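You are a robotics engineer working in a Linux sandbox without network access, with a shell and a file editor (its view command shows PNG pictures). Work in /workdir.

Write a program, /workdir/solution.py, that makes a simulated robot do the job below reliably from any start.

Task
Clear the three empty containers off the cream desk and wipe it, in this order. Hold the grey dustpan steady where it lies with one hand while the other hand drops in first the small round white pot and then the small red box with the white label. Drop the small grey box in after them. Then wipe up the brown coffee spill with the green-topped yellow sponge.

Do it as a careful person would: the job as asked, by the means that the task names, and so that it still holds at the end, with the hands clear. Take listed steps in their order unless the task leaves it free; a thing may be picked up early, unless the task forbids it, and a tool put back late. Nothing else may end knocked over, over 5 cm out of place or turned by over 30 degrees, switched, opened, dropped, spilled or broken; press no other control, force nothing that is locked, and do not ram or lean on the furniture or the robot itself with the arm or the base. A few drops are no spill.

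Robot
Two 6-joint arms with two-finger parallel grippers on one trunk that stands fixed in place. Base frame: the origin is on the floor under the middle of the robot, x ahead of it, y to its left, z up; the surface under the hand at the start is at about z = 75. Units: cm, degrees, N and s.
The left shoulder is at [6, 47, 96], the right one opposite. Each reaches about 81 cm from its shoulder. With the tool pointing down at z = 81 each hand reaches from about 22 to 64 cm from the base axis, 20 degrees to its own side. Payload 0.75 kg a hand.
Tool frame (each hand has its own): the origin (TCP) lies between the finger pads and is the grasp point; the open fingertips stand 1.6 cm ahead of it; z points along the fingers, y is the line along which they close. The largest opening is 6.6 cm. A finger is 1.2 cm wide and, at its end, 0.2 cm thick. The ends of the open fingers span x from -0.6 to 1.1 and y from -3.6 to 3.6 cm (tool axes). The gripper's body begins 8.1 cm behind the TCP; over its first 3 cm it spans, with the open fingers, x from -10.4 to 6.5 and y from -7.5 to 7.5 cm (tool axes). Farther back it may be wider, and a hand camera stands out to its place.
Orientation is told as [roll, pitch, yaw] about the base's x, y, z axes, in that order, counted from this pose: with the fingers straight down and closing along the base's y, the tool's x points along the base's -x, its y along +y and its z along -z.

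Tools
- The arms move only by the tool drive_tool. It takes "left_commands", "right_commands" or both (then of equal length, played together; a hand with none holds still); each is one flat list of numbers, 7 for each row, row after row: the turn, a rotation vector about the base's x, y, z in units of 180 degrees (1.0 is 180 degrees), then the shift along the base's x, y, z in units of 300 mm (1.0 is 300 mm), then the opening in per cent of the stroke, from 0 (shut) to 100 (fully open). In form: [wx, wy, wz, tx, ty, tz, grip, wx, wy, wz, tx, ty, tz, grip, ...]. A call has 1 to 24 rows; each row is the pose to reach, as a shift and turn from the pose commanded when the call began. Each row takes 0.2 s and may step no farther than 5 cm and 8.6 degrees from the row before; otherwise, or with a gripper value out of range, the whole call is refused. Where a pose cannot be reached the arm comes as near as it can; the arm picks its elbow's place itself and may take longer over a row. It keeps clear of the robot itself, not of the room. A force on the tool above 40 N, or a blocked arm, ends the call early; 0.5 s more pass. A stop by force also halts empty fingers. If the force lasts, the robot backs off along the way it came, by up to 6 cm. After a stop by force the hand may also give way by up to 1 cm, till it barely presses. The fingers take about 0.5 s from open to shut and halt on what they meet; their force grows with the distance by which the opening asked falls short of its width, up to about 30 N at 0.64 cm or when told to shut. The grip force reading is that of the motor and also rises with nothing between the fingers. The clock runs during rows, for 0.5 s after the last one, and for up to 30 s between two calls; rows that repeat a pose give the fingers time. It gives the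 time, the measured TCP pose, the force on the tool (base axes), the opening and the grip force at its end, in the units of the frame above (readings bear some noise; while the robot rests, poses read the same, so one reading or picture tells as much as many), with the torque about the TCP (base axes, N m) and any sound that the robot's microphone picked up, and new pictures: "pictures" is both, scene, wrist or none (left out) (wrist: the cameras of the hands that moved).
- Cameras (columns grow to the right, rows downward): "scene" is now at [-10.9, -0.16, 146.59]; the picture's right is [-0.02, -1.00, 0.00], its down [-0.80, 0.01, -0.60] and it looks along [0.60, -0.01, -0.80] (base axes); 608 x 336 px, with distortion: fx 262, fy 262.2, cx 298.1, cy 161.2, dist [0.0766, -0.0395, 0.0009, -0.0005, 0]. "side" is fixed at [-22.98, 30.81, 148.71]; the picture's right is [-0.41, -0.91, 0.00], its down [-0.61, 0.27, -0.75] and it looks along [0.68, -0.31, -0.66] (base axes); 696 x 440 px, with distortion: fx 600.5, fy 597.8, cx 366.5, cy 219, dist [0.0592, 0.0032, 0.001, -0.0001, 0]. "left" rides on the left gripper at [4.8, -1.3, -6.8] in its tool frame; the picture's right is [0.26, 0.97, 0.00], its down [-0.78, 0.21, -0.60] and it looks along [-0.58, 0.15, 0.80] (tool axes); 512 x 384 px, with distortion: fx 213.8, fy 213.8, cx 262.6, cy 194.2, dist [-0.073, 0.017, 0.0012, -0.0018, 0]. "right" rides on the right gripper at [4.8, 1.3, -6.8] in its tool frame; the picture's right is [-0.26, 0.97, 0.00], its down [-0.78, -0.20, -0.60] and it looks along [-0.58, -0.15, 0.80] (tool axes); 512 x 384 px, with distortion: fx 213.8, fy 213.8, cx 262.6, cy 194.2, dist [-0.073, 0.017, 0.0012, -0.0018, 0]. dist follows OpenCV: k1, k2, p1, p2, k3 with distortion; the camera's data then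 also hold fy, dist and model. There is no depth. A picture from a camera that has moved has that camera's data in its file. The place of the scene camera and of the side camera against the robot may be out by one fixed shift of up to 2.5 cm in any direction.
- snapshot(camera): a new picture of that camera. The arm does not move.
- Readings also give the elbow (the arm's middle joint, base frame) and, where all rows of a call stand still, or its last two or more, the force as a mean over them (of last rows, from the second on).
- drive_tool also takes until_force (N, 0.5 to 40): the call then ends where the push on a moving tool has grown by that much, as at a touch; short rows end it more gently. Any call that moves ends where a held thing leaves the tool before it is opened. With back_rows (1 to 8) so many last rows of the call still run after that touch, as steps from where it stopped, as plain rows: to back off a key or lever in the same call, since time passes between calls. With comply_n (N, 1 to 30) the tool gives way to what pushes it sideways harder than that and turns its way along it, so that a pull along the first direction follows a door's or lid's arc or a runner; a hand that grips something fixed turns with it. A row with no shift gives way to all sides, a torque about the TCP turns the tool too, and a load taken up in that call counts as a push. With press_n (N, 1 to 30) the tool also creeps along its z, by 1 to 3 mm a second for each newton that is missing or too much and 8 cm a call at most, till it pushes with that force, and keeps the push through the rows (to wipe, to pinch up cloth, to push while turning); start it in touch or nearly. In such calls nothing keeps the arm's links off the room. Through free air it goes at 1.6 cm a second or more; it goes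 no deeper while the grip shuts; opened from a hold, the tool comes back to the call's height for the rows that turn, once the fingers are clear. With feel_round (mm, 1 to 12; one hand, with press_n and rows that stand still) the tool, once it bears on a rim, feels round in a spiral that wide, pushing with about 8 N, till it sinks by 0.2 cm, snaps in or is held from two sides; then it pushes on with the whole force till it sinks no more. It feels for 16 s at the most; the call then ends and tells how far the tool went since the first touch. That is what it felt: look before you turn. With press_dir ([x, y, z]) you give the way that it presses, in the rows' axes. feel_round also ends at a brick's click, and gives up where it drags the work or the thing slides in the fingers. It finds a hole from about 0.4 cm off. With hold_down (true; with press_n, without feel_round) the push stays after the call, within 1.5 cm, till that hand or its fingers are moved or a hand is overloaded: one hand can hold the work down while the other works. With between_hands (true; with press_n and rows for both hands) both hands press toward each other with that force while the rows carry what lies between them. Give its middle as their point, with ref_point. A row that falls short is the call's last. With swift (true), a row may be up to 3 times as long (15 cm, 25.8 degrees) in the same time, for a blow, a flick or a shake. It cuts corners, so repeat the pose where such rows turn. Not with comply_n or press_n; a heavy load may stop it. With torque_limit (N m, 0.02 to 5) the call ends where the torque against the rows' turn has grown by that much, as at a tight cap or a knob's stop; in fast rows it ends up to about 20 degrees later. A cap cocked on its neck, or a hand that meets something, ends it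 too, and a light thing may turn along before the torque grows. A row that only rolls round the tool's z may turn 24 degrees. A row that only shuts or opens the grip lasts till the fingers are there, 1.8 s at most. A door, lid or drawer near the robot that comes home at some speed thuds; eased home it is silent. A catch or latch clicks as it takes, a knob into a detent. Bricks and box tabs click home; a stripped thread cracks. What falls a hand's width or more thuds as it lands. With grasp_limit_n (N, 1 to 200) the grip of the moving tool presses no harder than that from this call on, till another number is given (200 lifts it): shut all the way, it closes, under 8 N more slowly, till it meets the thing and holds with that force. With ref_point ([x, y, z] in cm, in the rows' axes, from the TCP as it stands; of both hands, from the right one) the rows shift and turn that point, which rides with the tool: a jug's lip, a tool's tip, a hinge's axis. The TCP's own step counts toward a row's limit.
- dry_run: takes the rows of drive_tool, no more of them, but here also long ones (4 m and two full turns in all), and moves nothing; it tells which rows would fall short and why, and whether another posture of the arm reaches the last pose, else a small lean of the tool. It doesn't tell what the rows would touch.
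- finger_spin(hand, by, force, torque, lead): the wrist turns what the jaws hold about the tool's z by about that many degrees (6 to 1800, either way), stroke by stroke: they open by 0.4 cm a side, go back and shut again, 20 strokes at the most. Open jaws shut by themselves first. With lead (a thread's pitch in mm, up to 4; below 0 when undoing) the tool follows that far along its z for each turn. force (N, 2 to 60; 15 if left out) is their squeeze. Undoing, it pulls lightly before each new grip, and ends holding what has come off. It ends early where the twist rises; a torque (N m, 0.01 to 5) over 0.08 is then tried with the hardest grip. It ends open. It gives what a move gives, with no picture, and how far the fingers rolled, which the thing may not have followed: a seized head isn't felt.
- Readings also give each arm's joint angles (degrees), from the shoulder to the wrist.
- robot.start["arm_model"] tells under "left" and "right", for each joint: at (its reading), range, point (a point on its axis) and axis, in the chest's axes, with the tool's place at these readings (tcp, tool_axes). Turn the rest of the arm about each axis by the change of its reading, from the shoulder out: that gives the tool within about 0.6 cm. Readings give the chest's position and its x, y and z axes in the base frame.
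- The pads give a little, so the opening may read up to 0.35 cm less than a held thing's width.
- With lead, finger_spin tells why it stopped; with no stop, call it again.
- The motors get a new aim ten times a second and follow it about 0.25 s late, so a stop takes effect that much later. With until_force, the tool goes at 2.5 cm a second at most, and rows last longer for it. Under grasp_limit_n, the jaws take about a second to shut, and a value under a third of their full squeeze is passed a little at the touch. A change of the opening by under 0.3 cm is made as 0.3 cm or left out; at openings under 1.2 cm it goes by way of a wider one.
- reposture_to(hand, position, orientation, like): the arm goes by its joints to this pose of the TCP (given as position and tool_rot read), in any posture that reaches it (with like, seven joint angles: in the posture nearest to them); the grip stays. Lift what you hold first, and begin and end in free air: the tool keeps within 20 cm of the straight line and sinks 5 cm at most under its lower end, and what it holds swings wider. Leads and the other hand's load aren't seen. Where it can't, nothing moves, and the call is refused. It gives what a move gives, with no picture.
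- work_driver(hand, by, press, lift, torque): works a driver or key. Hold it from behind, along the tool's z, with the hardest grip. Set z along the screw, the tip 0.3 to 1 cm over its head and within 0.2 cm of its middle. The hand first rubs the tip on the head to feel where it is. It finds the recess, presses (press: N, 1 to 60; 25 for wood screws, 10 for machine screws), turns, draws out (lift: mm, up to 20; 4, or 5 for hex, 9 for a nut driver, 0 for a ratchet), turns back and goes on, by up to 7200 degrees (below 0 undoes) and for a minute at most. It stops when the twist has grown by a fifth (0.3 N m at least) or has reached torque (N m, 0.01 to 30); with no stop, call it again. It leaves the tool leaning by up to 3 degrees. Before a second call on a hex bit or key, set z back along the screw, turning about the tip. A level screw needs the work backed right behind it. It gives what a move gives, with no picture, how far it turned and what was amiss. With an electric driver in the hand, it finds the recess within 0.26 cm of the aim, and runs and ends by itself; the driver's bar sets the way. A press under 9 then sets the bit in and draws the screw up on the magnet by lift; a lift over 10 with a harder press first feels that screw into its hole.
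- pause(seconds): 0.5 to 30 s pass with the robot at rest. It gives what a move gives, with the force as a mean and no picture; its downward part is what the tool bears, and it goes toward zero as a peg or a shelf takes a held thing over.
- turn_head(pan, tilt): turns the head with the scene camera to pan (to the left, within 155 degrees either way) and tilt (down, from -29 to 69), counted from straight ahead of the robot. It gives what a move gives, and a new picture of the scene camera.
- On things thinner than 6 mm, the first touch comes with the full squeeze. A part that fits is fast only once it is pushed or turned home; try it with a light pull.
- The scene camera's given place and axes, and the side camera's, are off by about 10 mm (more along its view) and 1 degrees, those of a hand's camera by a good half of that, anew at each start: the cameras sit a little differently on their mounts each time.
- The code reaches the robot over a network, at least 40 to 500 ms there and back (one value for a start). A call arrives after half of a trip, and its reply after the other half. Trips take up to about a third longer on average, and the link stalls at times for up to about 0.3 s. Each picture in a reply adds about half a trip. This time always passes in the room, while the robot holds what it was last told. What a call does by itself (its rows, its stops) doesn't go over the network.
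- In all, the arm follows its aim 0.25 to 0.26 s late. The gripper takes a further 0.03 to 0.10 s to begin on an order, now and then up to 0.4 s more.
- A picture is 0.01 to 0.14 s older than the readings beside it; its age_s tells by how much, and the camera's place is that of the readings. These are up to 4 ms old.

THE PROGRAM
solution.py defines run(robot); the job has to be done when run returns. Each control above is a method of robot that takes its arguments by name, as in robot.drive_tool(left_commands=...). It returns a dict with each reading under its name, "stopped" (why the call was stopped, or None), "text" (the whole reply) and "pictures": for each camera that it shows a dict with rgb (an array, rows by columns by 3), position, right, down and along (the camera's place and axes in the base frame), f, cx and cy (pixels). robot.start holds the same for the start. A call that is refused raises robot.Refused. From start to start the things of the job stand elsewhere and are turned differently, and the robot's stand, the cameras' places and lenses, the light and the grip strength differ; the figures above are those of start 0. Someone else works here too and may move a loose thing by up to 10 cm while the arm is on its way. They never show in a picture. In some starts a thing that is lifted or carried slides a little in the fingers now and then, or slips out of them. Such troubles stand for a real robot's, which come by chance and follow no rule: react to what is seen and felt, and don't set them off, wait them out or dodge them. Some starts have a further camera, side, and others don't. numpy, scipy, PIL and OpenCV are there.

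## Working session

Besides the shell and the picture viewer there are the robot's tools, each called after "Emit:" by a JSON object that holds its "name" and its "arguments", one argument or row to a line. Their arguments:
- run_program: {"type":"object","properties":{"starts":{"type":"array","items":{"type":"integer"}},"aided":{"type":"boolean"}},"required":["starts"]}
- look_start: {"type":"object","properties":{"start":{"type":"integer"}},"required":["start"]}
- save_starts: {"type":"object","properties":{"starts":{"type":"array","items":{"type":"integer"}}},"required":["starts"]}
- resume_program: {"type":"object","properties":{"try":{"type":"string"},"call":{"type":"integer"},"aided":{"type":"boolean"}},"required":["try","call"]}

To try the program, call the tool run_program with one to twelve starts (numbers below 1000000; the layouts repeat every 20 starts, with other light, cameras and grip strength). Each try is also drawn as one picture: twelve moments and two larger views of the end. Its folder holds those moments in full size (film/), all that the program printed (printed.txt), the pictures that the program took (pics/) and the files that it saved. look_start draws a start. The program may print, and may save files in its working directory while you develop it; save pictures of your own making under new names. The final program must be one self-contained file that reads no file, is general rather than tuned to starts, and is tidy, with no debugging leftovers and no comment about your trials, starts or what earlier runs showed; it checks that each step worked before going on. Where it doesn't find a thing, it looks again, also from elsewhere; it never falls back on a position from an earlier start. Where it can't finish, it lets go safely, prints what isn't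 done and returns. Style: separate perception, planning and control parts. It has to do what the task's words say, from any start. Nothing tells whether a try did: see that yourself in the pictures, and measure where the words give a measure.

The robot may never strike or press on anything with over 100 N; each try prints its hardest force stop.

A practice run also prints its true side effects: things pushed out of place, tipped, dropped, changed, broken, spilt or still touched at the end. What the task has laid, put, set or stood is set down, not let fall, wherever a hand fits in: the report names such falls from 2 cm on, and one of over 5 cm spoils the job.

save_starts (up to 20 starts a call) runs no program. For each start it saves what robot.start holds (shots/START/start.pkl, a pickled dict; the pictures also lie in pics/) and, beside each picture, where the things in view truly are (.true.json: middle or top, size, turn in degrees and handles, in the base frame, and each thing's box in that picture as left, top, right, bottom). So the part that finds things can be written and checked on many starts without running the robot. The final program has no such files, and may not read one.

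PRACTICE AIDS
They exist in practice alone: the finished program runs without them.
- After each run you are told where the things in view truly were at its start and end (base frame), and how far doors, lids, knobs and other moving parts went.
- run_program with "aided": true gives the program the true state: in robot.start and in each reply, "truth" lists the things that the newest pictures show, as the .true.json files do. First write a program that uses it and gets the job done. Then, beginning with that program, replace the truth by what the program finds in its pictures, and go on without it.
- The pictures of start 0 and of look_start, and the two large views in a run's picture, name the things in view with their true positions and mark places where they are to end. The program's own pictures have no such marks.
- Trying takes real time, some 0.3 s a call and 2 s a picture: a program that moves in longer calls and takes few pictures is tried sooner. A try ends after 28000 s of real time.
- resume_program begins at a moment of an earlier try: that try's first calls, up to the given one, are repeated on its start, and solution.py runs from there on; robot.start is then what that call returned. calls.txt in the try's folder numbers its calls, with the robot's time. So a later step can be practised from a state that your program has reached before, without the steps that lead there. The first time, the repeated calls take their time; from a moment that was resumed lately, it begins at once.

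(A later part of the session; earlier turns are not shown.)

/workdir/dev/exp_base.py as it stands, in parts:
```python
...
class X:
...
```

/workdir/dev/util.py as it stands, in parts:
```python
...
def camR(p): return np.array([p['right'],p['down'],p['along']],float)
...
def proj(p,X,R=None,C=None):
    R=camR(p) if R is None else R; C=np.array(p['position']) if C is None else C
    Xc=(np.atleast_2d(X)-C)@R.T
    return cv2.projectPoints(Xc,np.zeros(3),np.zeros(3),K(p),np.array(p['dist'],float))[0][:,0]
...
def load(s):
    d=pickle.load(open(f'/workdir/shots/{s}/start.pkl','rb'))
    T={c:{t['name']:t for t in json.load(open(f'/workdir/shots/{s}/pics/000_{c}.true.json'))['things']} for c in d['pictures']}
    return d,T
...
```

View /workdir/view/a.png

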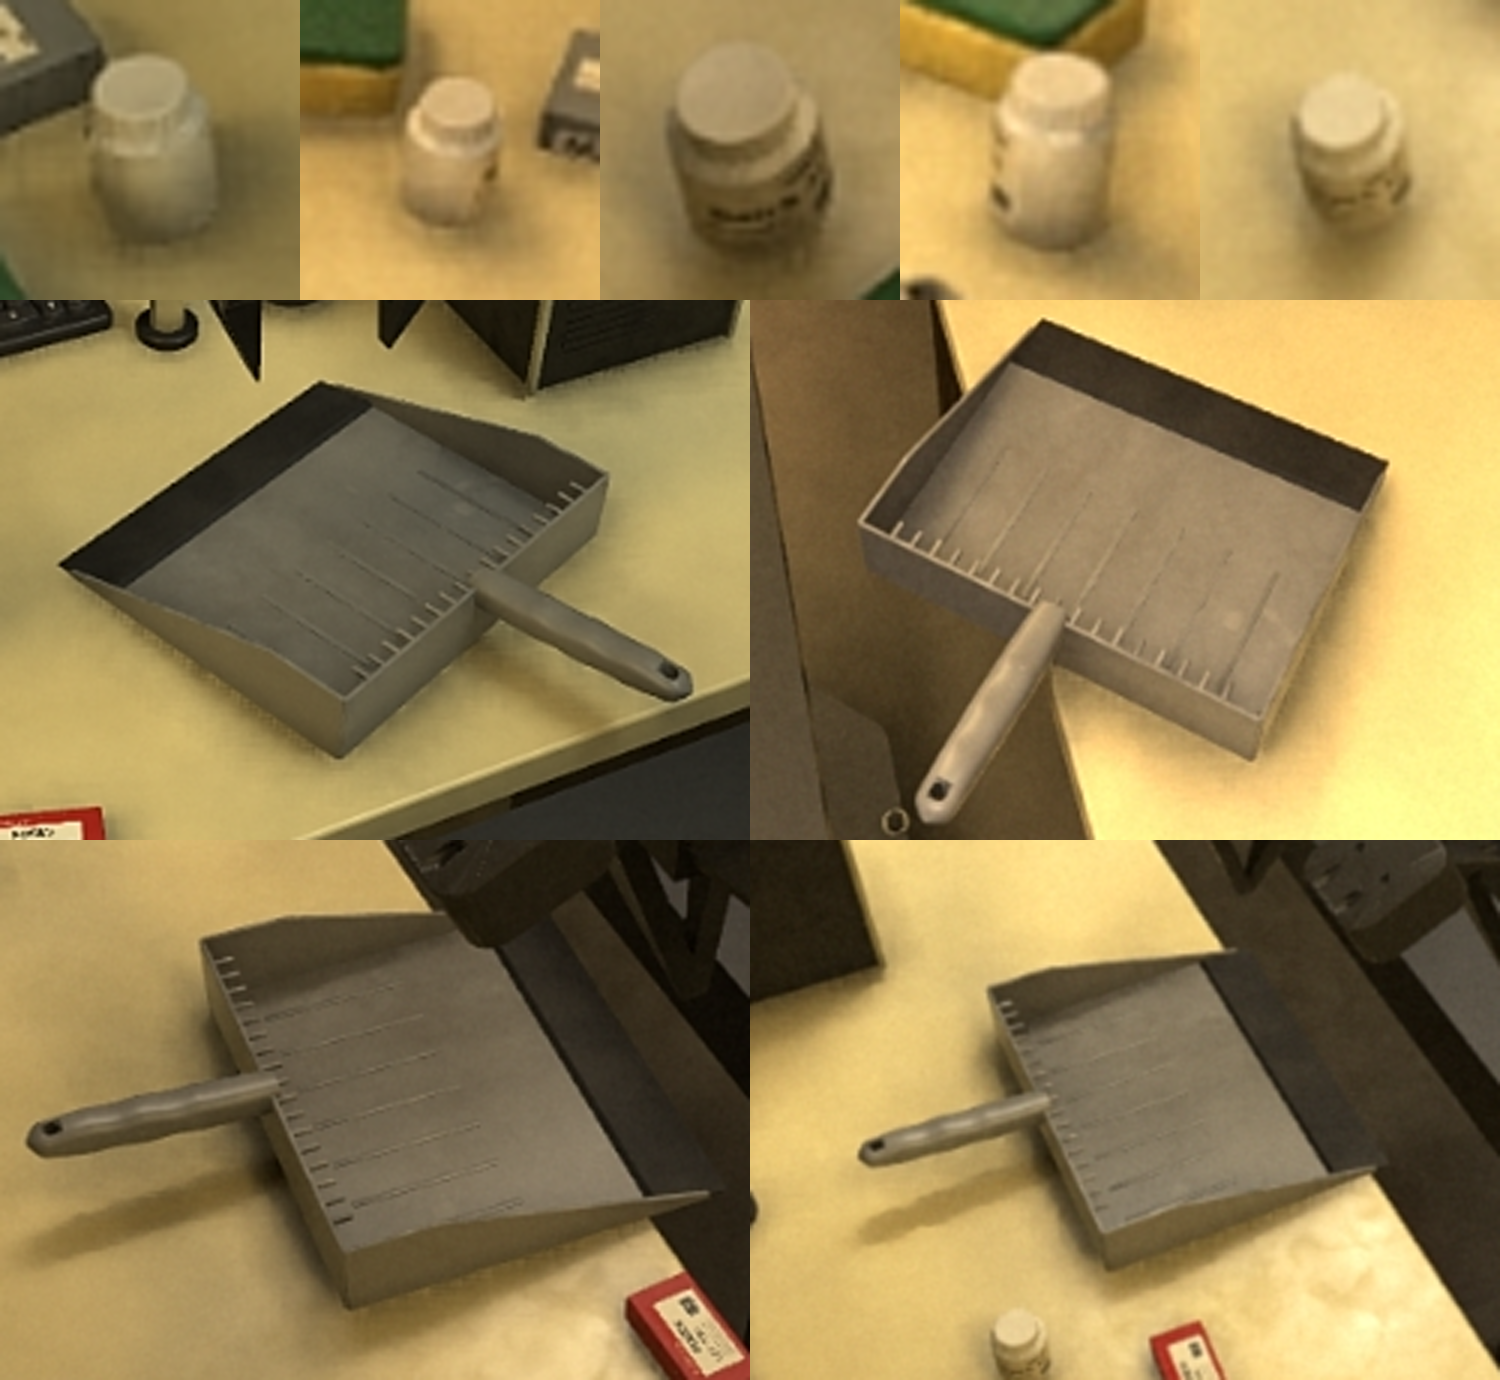

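```bash
cd /workdir; python3 - <<'E'
import sys; sys.path.insert(0,'dev')
from util import *
V={0:((0,300),dict(LipL=(60,567),LipR=(321,381),BTL=(341,700),BTR=(609,473),BBL=(338,758),BBR=(599,533),KL=(262,646),KR=(541,436),tip=(692,690),hole=(669,672),bandR=(374,407),root=(478,572))),
1:((750,300),dict(LipL=(1043,319),LipR=(1388,464),BTL=(859,521),BTR=(1262,718),BBL=(866,565),BBR=(1254,761),KL=(903,458),tip=(925,823),hole=(939,788),bandL=(1006,360),bandR=(1359,511),root=(1050,603))),
3:((0,840),dict(BTL=(200,941),KL=(288,917),BTR=(346,1251),BBR=(349,1308),LipR=(722,1192),KR=(448,1225),tip=(27,1140),hole=(52,1133),root=(277,1080))),
12:((750,840),dict(BTL=(987,987),KL=(1050,968),LipL=(1240,950),LipR=(1386,1168),BTR=(1104,1235),BBR=(1108,1272),KR=(1185,1207),tip=(859,1156),hole=(877,1146),bandL=(1200,963),root=(1050,1099)))}
P0=dict(Lip=[17,12,0.1],BT=[-4,12,5],BB=[-4,12,0],K=[2,12,5],tip=[-17,0,5.5],hole=[-15,0,6],band=[13,12,.3],root=[-4,0,5])
keys=list(P0)
D={s:load(s) for s in V}
def res(v):
    out=[]
    for j,(s,(o,pts)) in enumerate(V.items()):
        d,T=D[s]; p=d['pictures']['side']; t=T['side']['dustpan']; b=t['box']; cx,cy=(b[0]+b[2])//2,(b[1]+b[3])//2
        c=v[3*len(keys)+6*j:][:6]; R=camR(p)@Rot.from_rotvec(c[:3]).as_matrix().T; C=p['position']+c[3:]
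        out+=list(c[:3]/0.017)+list(c[3:]/1.5)
        for n,u in pts.items():
            k=n if n in keys else n[:-1]; X=v[3*keys.index(k):][:3].copy()
            if n[-1]=='R': X[1]*=-1
            if n in keys: X[1]=0
            W=Rot.from_euler('z',t['yaw'],degrees=True).apply(X)+[*t['centre'][:2],75]
            uv=np.array([cx-125+(u[0]-o[0]+.5)/3-.5,cy-90+(u[1]-o[1]+.5)/3-.5])
            out+=list(proj(p,W,R,C)[0]-uv)
    out+=[(v[0]-17.15)*20,(v[12]+17.15)*20,v[8]*20,(v[2]-.1)*20,v[13],v[16],v[22],(v[20]-.3)*5,(v[1]-12.25)*10]
    return np.array(out)
r=least_squares(res,np.r_[np.ravel([P0[k] for k in keys]),np.zeros(24)])
print(np.sqrt(np.mean(r.fun**2)))
for i,k in enumerate(keys): print(k,r.x[3*i:3*i+3].round(2))
print(r.x[24:].reshape(4,6).round(3))
E
```

```text
0.5875961068976325
Lip [17.14 12.25  0.08]
BT [-4.24 12.32  4.69]
BB [-4.31 12.29  0.  ]
K [ 1.   12.49  4.63]
tip [-17.13   0.     5.38]
hole [-15.66  -0.     5.68]
band [12.88 12.12  0.38]
root [-3.73  0.    4.87]
[[-1.000e-03 -8.000e-03 -2.000e-03 -9.340e-01  1.223e+00  3.000e-01]
 [ 4.000e-03  8.000e-03  3.000e-03 -7.840e-01  3.800e-02  2.090e+00]
 [-1.000e-02  8.000e-03 -3.000e-03  1.022e+00 -2.630e-01  1.177e+00]
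 [ 3.000e-03  1.000e-02 -1.100e-02  1.450e+00 -8.610e-01  1.355e+00]]
```

```bash
cd /workdir; cat > dev/feat.py <<'E'
from util import *
def deskcol(rgb):
    I=cv2.GaussianBlur(rgb.astype(np.float32),(0,0),1.5).reshape(-1,3)
    l=np.log(I+4); a=l[:,0]-l[:,1]; b=l[:,2]-l[:,1]
    m=(I[:,1]>0.6*np.percentile(I[:,1],95))&(a>-0.02)&(b<-0.3)
    return np.median(I[m],0)
def feats(rgb,s=0.8):
    D=deskcol(rgb); I=cv2.GaussianBlur(rgb.astype(np.float32),(0,0),s)
    l=np.log((I+6)/(D+6))
    return D,l[...,:2].mean(2),l[...,0]-l[...,1],l[...,2]-l[...,:2].mean(2)
def show(rgb):
    D,L,a,b=feats(rgb)
    g=lambda v,lo,hi:cv2.applyColorMap(np.uint8(np.clip((v-lo)/(hi-lo),0,1)*255),cv2.COLORMAP_JET)
    return D,[rgb[:,:,::-1],g(a,-.6,.6),g(b,-.6,.6)]
E
python3 - <<'E'
import sys; sys.path.insert(0,'dev')
from feat import *
rows=[]
for s,c in [(12,'left'),(4,'left'),(8,'right'),(1,'left')]:
    d,T=load(s); D,ims=show(d['pictures'][c]['rgb']); print(s,c,D)
    rows.append(np.hstack(ims)[:270])
cv2.imwrite('view/a.png',np.vstack(rows))
rows=[]
for s in [12,14,6,3]:
    d,T=load(s); D,ims=show(d['pictures']['scene']['rgb']); print(s,D)
    b=T['scene']['tablet pot']['box']
    rows.append(np.hstack([cv2.resize(i[b[1]-35:b[1]+65,b[0]-60:b[0]+120],None,fx=2.8,fy=2.8,interpolation=cv2.INTER_NEAREST) for i in ims]))
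cv2.imwrite('view/b.png',np.vstack(rows))
E
```

```text
12 left [219.10439 197.39114 116.96437]
4 left [182.42493 136.89105  77.203  ]
8 right [188.64516 153.24306  85.44965]
1 left [182.05891  157.96294   90.267654]
12 [248.79103 221.36195 131.538  ]
14 [193.99774 169.80338  97.64227]
6 [190.67194 163.86206  97.1433 ]
3 [163.33499 139.45004  82.20508]
```

View /workdir/view/a.png

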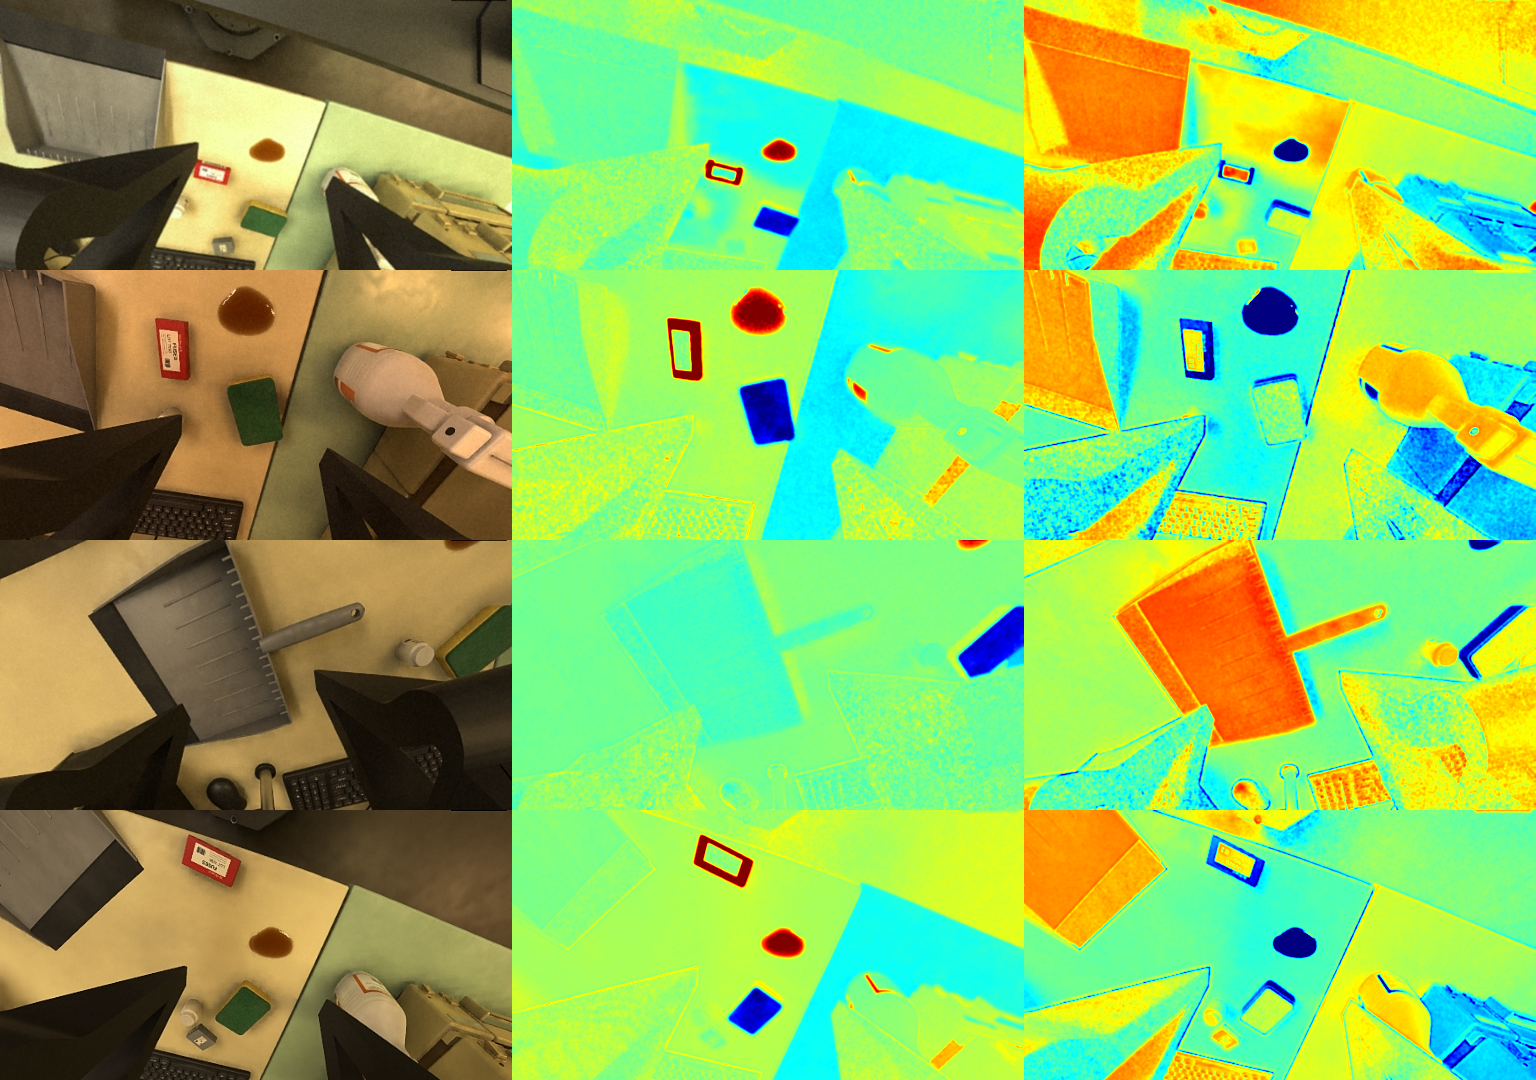

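View /workdir/view/b.png

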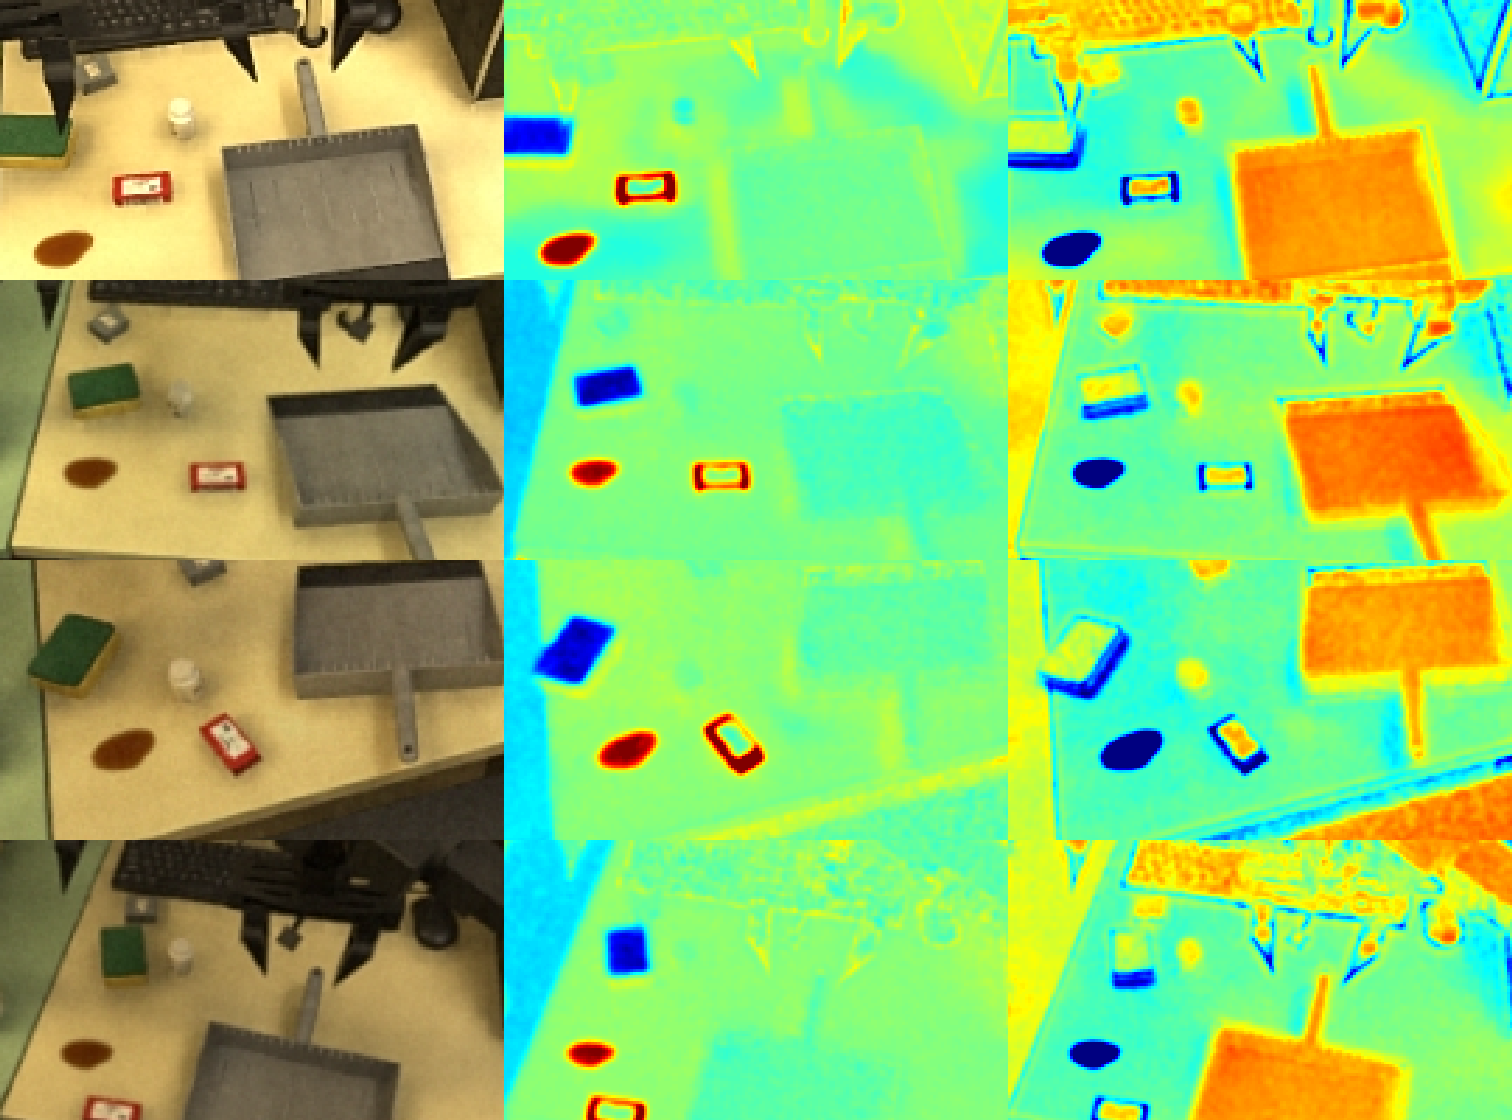

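```bash
cd /workdir; python3 - <<'E'
import sys; sys.path.insert(0,'dev')
from util import *
ids=sorted(int(x) for x in os.listdir('shots'))
S=set()
rows={'left':[], 'right':[]}
for s in ids:
    d,T=load(s)
    for c,p in d['pictures'].items():
        S.add((c,p['model'],p['rgb'].shape,) + ((p['f'],p['cx'],p['cy'],tuple(p['dist'])) if c in('left','right') else ()))
    for h in('left','right'):
        p=d['pictures'][h]; R=Rot.from_euler('xyz',d[h+'_tool_rot'],degrees=True).as_matrix()@np.diag([-1,1,-1.])
        if s<5: print(s,h,(R.T@(p['position']-d[h+'_position'])).round(2),(camR(p)@R).round(3).tolist())
        if len(rows[h])<8:
            im=cv2.resize(np.uint8(255*(p['rgb'][100:260,130:430,::-1]/255.)**0.55),None,fx=1.6,fy=1.6,interpolation=cv2.INTER_CUBIC)
            for y in(-3.3,3.3):
                for x in(-.6,.6):
                    u=(proj(p,R@[x,y,1.6]+d[h+'_position'])[0]-[130,100])*1.6
                    cv2.circle(im,(int(u[0]),int(u[1])),2,(255,0,255),-1)
            rows[h].append(im)
for x in sorted(S,key=str): print(x)
cv2.imwrite('view/a.png',np.vstack([np.hstack(rows[h][i:i+4]) for h in rows for i in(0,4)]))
E
```

```text
0 left [ 4.73 -1.26 -6.75] [[0.257, 0.966, 0.0], [-0.775, 0.206, -0.598], [-0.578, 0.153, 0.802]]
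0 right [ 4.69  1.28 -6.82] [[-0.256, 0.967, -0.0], [-0.775, -0.205, -0.597], [-0.577, -0.153, 0.802]]
1 left [ 4.78 -1.24 -6.79] [[0.256, 0.967, 0.0], [-0.776, 0.206, -0.596], [-0.576, 0.152, 0.803]]
1 right [ 4.75  1.33 -6.79] [[-0.256, 0.967, 0.0], [-0.776, -0.205, -0.597], [-0.577, -0.153, 0.802]]
3 left [ 4.75 -1.3  -6.78] [[0.257, 0.966, -0.0], [-0.775, 0.206, -0.597], [-0.577, 0.154, 0.802]]
3 right [ 4.83  1.31 -6.77] [[-0.255, 0.967, -0.0], [-0.775, -0.205, -0.597], [-0.578, -0.153, 0.802]]
4 left [ 4.76 -1.29 -6.74] [[0.256, 0.967, -0.0], [-0.776, 0.206, -0.597], [-0.577, 0.153, 0.802]]
4 right [ 4.73  1.33 -6.79] [[-0.256, 0.967, 0.002], [-0.776, -0.205, -0.597], [-0.576, -0.154, 0.803]]
('left', 'radial', (384, 512, 3), 213.8, 262.6, 194.2, (np.float64(-0.073), np.float64(0.017), np.float64(0.0012), np.float64(-0.0018), np.float64(0.0)))
('right', 'radial', (384, 512, 3), 213.8, 262.6, 194.2, (np.float64(-0.073), np.float64(0.017), np.float64(0.0012), np.float64(-0.0018), np.float64(0.0)))
('scene', 'radial', (336, 608, 3))
('side', 'radial', (440, 696, 3))
```

View /workdir/view/a.png

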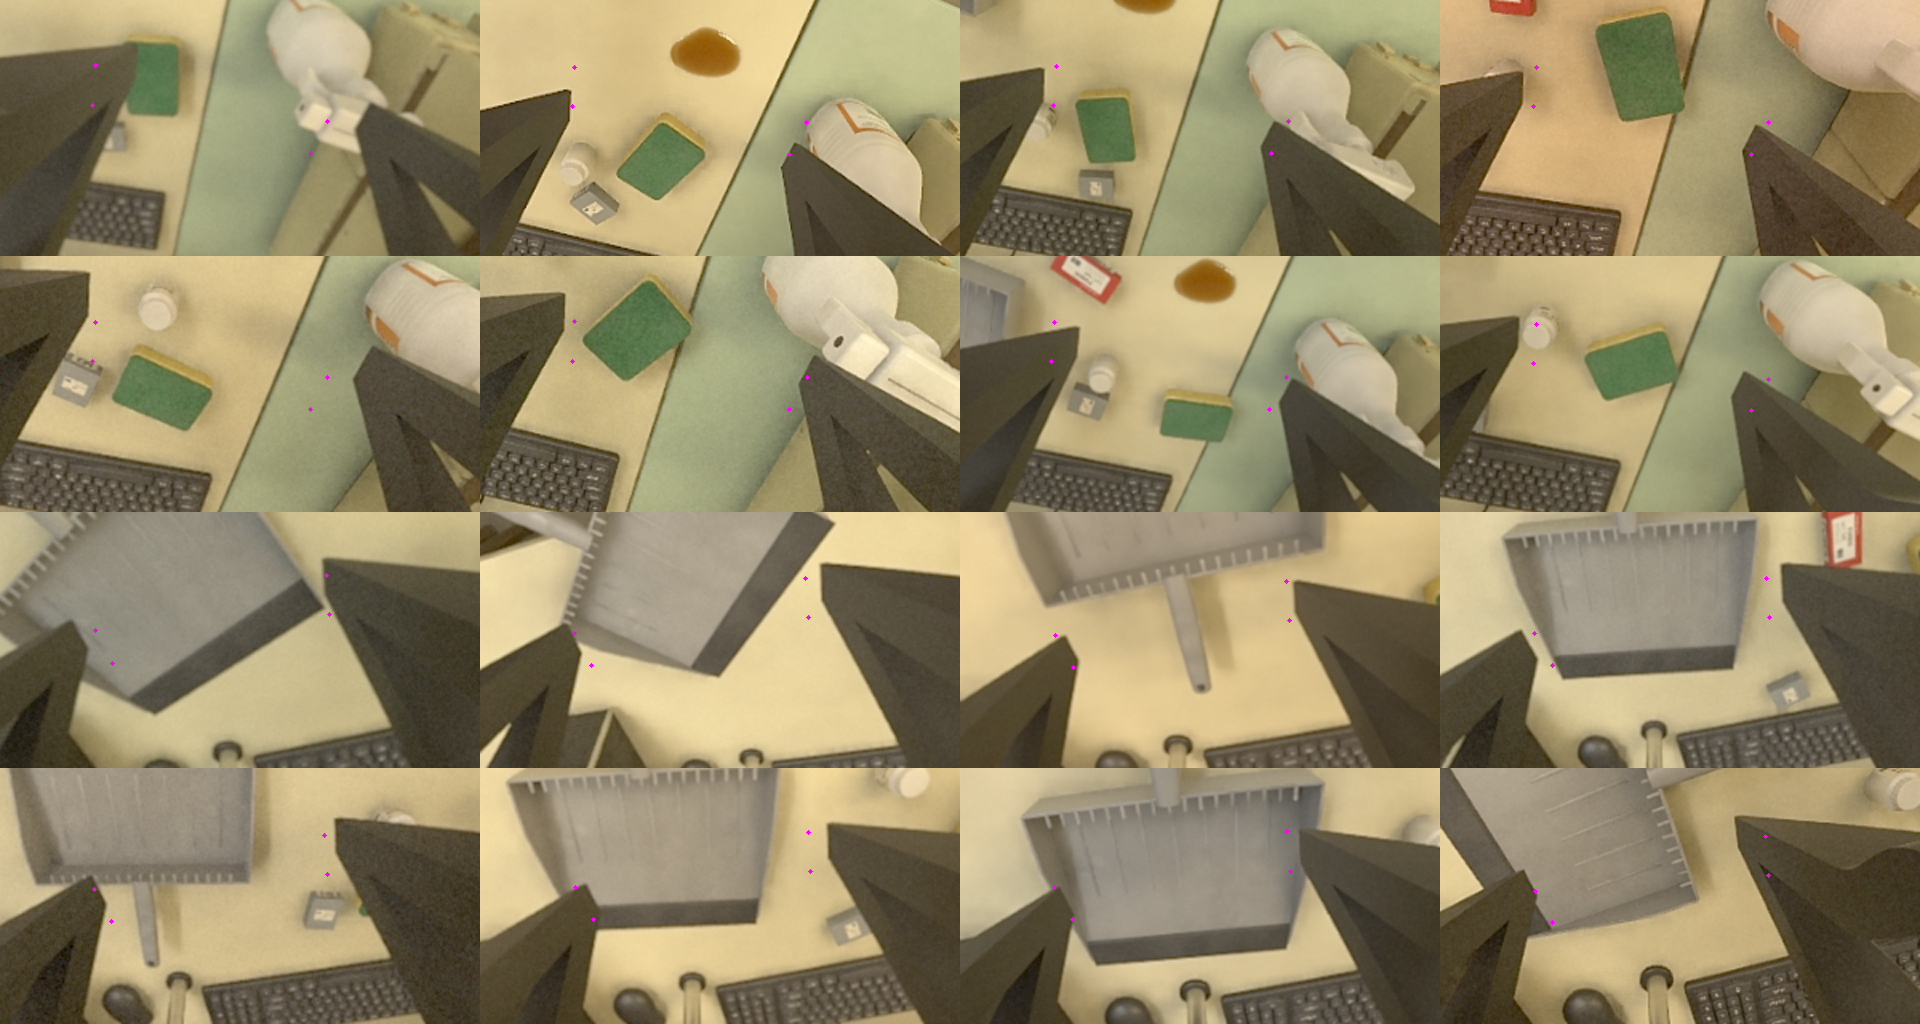

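```bash
cd /workdir; cat > dev/fing.py <<'E'
from util import *
from scipy.ndimage import map_coordinates
def tipcorners(rgb,guess,flip):
    """guess: list of (A, dirA, B, dirB) in px. returns lines"""
    g=cv2.GaussianBlur(rgb.astype(np.float32).mean(2),(0,0),0.7)
    out=[]
    for A,dA,B,dB in guess:
        A=np.array(A,float);B=np.array(B,float);dA=np.array(dA,float);dB=np.array(dB,float);dA/=np.linalg.norm(dA);dB/=np.linalg.norm(dB)
        inside=(A+B)/2+15*(dA+dB)
        def segs(A,B,dA,dB):
            S=[]
            for P,Q in((A+4*dA,A+34*dA),(A+.2*(B-A),A+.8*(B-A)),(B+4*dB,B+34*dB)):
                pts=P+np.linspace(0,1,14)[:,None]*(Q-P); t=(Q-P)/np.linalg.norm(Q-P); n=np.array([t[1],-t[0]])
                if n@(P-((A+B)/2+10*(dA+dB)))<0: n=-n
                S.append((pts,n))
            return S
        S=segs(A,B,dA,dB); sh=np.stack(np.meshgrid(np.arange(-45,46),np.arange(-45,46)),-1).reshape(-1,2)
        smp=lambda q:map_coordinates(g,[q[...,1],q[...,0]],order=1,mode='nearest')
        sc=sum((np.log(smp(pts+sh[:,None]+2.5*n)+5)-np.log(smp(pts+sh[:,None]-2.5*n)+5)).clip(-1,.8).mean(1) for pts,n in S)
        k=sc.argmax(); A=A+sh[k];B=B+sh[k]
        for w in(5,3,2.5):
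            Ls=[]
            for pts,n in segs(A,B,dA,dB):
                o=np.arange(-w,w+.01,.25); pr=smp(pts[:,None]+o[:,None]*n); dd=np.gradient(pr,axis=1).clip(0)**2
                e=pts+((dd*o).sum(1)/(dd.sum(1)+1e-9))[:,None]*n
                l=cv2.fitLine(e.astype(np.float32),cv2.DIST_HUBER,0,.01,.01).ravel(); Ls.append((l[2:],l[:2]))
            X=lambda a,b:a[0]+a[1]*np.linalg.solve(np.c_[a[1],-b[1]],b[0]-a[0])[0]
            A=X(Ls[0],Ls[1]);B=X(Ls[2],Ls[1]); dA=Ls[0][1]*np.sign(Ls[0][1]@dA); dB=Ls[2][1]*np.sign(Ls[2][1]@dB)
        out.append((A,dA,B,dB,sc[k]))
    return out
GL=[((186,138),(-1,.08),(185,157),(-.5,.87)),((338,173),(.83,.56),(330,189),(.23,.97))]
GR=[((525-a[0],a[1]),(-b[0],b[1]),(525-c[0],c[1]),(-d[0],d[1])) for a,b,c,d in GL[::-1]]
E
python3 - <<'E'
import sys; sys.path.insert(0,'dev')
from fing import *
ids=sorted(int(x) for x in os.listdir('shots'))
obs=[]
for s in ids:
    d,T=load(s)
    for h,G in(('left',GL),('right',GR)):
        p=d['pictures'][h]
        try: o=tipcorners(p['rgb'],G,0)
        except Exception as e: print(s,h,'fail'); continue
        if min(x[4] for x in o)>1.6: obs.append((s,h,p,o))
print(len(obs))
L=pickle.load(open('runs/002_start0/log.pkl','rb'))
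for i,(tag,r) in enumerate(L):
    if tag=='grip' and r['left_opening']>1:
        p=r['pictures']['left']; sh=(6.61-r['left_opening'])/2*22
        G=[((a[0]+25+sg*sh,a[1]-10+sg*sh*.23),b,(c[0]+25+sg*sh,c[1]-10+sg*sh*.23),d) for (a,b,c,d),sg in zip(GL,(1,-1))]
        o=tipcorners(p['rgb'],G,0); print(r['left_opening'],[(x[0].round(1),x[2].round(1),round(x[4],1)) for x in o])
        obs.append(('m',r['left_opening'],p,o))
MR={'left':np.array([[0.256,0.967,0],[-0.776,0.206,-0.597],[-0.577,0.153,0.802]]),'right':np.array([[-0.256,0.967,0],[-0.776,-0.205,-0.597],[-0.577,-0.153,0.802]])}
MC={'left':np.array([4.76,-1.28,-6.78]),'right':np.array([4.76,1.3,-6.79])}
n=sum(o[0]!='m' for o in obs)+1
def res(v,pr=False):
    out=[];A=v[:3];B=v[3:6];dA=np.array([v[6],v[7],-1]);dB=np.array([v[8],v[9],-1]);T=v[10:].reshape(-1,6)
    for j,(s,h,p,o) in enumerate(obs):
        op=6.61
        if s=='m': op=h;h='left';j=n-1
        R=MR[h]@Rot.from_rotvec(T[j,3:]).as_matrix();C=MC[h]+T[j,:3]
        for sg,(a,da,b,db,sc) in zip((-1,1),o):
            if sc<1.5: continue
            m=np.array([1,sg,1]);sh=np.array([0,(op-6.61)/2,0])
            q=proj(p,np.array([A,A+dA*.8,B,B+dB*.8])*m+sh*m,R,C)
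            cr=lambda u,w:u[0]*w[1]-u[1]*w[0]
            out+=[*(q[0]-a),*(q[2]-b)]
            if op>4: out+=[cr(q[1]-a,da),cr(q[3]-b,db)]
    return np.r_[out,(T[:,:3]/.5*.5).ravel(),(T[:,3:]/.009*.5).ravel()]
r=least_squares(res,np.r_[.5,3.5,1.6,-.5,3.3,1.6,.3,.2,-.3,0,np.zeros(6*n)],loss='soft_l1',f_scale=.7)
print(r.x[:10].round(2),np.median(abs(r.fun)),np.percentile(abs(r.fun),95)); T=r.x[10:].reshape(-1,6); print(T.mean(0).round(3),T.std(0).round(3),T[0],T[-1])
E
```

```text
37
4.99 [(array([216.9, 178.8], dtype=float32), array([218.7, 188.7], dtype=float32), np.float32(1.5)), (array([345.2, 158.8], dtype=float32), array([336.1, 176.9], dtype=float32), np.float32(2.4))]
3.31 [(array([255.7, 135. ], dtype=float32), array([248.7, 166.4], dtype=float32), np.float32(1.9)), (array([328.2, 154.7], dtype=float32), array([319.6, 173.2], dtype=float32), np.float32(2.4))]
1.71 [(array([273.7, 139.6], dtype=float32), array([272.6, 177.2], dtype=float32), np.float32(1.6)), (array([312.9, 147.1], dtype=float32), array([303.8, 169.2], dtype=float32), np.float32(2.4))]
6.61 [(array([216.5, 126.2], dtype=float32), array([213.5, 151. ], dtype=float32), np.float32(1.5)), (array([361.2, 162.8], dtype=float32), array([350.7, 180.4], dtype=float32), np.float32(2.3))]
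[ 1.03  3.21  1.4   0.09  3.17  1.3   0.19  0.45 -0.39  0.11] 0.141842811730384 1.0807723784491472
[-0.003  0.003  0.018  0.005  0.002  0.   ] [0.498 0.478 0.576 0.029 0.012 0.007] [-4.85255507e-01  1.35462693e-01  4.15992957e-01  1.21164460e-03
 -2.27735697e-04 -9.83674302e-04] [-0.18707909 -1.92772442  1.50781244  0.1794591   0.07417887 -0.00541268]
```

```bash
cd /workdir; cat > dev/fingfit.py <<'E'
import sys; sys.path.insert(0,'dev')
from fing import *
ids=sorted(int(x) for x in os.listdir('shots'))
obs=[]
for s in ids:
    d,T=load(s)
    for h,G in(('left',GL),('right',GR)):
        p=d['pictures'][h]
        try: o=tipcorners(p['rgb'],G,0)
        except Exception as e: continue
        if min(x[4] for x in o)>2.1: obs.append((s,h,p,o))
print(len(obs))
L=pickle.load(open('runs/002_start0/log.pkl','rb'))
for i,(tag,r) in enumerate(L):
    if (tag=='grip' and 6>r['left_opening']>1) or i in(10,18,20):
        p=r['pictures']['left']; sh=(6.61-r['left_opening'])/2*22
        G=[((a[0]+25+sg*sh,a[1]-10+sg*sh*.23),b,(c[0]+25+sg*sh,c[1]-10+sg*sh*.23),d) for (a,b,c,d),sg in zip(GL,(1,-1))]
        o=tipcorners(p['rgb'],G,0); print(r['left_opening'],[(x[0].round(1),x[2].round(1),round(x[4],1)) for x in o])
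        obs.append(('m',r['left_opening'],p,o))
MR={'left':np.array([[0.256,0.967,0],[-0.776,0.206,-0.597],[-0.577,0.153,0.802]]),'right':np.array([[-0.256,0.967,0],[-0.776,-0.205,-0.597],[-0.577,-0.153,0.802]])}
MC={'left':np.array([4.76,-1.28,-6.78]),'right':np.array([4.76,1.3,-6.79])}
n=sum(o[0]!='m' for o in obs)+1
def res(v,pr=False):
    out=[];A=v[:3];B=v[3:6];dA=np.array([v[6],v[7],-1]);dB=np.array([v[8],v[9],-1]);T=v[10:].reshape(-1,6)
    for j,(s,h,p,o) in enumerate(obs):
        op=6.61
        if s=='m': op=h;h='left';j=n-1
        R=MR[h]@Rot.from_rotvec(T[j,3:]).as_matrix();C=MC[h]+T[j,:3]
        for sg,(a,da,b,db,sc) in zip((-1,1),o):
            if sc<2.1: continue
            m=np.array([1,sg,1]);sh=np.array([0,(op-6.61)/2,0])
            q=proj(p,np.array([A,A+dA*.8,B,B+dB*.8])*m+sh*m,R,C)
            cr=lambda u,w:u[0]*w[1]-u[1]*w[0]
            out+=[*(q[0]-a),*(q[2]-b)]
            if op>4: out+=[cr(q[1]-a,da),cr(q[3]-b,db)]
    return np.r_[out,(T[:,:3]/.5*.5).ravel(),(T[:,3:]/.009*.5).ravel(),(A[2]-B[2])*20]
r=least_squares(res,np.r_[.5,3.5,1.6,-.5,3.3,1.6,.3,.2,-.3,0,np.zeros(6*n)],loss='soft_l1',f_scale=.7)
print(r.x[:10].round(2),np.median(abs(r.fun)),np.percentile(abs(r.fun),95)); T=r.x[10:].reshape(-1,6); print(T.mean(0).round(3),T.std(0).round(3),T[-1].round(3))
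E
python3 dev/fingfit.py
```

```text
29
6.61 [(array([216.1, 126.6], dtype=float32), array([213.5, 149.2], dtype=float32), np.float32(2.3)), (array([359.5, 163.1], dtype=float32), array([350.2, 179.8], dtype=float32), np.float32(1.3))]
6.61 [(array([216.1, 126.5], dtype=float32), array([213.4, 149.4], dtype=float32), np.float32(2.1)), (array([357.1, 161.5], dtype=float32), array([351.5, 184. ], dtype=float32), np.float32(1.5))]
6.61 [(array([216.3, 126.4], dtype=float32), array([213.4, 149. ], dtype=float32), np.float32(2.4)), (array([360.8, 163.1], dtype=float32), array([350.9, 180.3], dtype=float32), np.float32(2.4))]
4.99 [(array([216.9, 178.8], dtype=float32), array([218.7, 188.7], dtype=float32), np.float32(1.5)), (array([345.2, 158.8], dtype=float32), array([336.1, 176.9], dtype=float32), np.float32(2.4))]
3.31 [(array([255.7, 135. ], dtype=float32), array([248.7, 166.4], dtype=float32), np.float32(1.9)), (array([328.2, 154.7], dtype=float32), array([319.6, 173.2], dtype=float32), np.float32(2.4))]
1.71 [(array([273.7, 139.6], dtype=float32), array([272.6, 177.2], dtype=float32), np.float32(1.6)), (array([312.9, 147.1], dtype=float32), array([303.8, 169.2], dtype=float32), np.float32(2.4))]
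[ 0.76  3.34  1.83 -0.26  3.32  1.79  0.19  0.48 -0.33  0.08] 0.12318179746563374 0.5970999795094597
[ 0.018  0.043  0.016  0.    -0.    -0.001] [0.427 0.396 0.505 0.003 0.002 0.006] [-0.617 -0.956 -0.02   0.002  0.005 -0.009]
```

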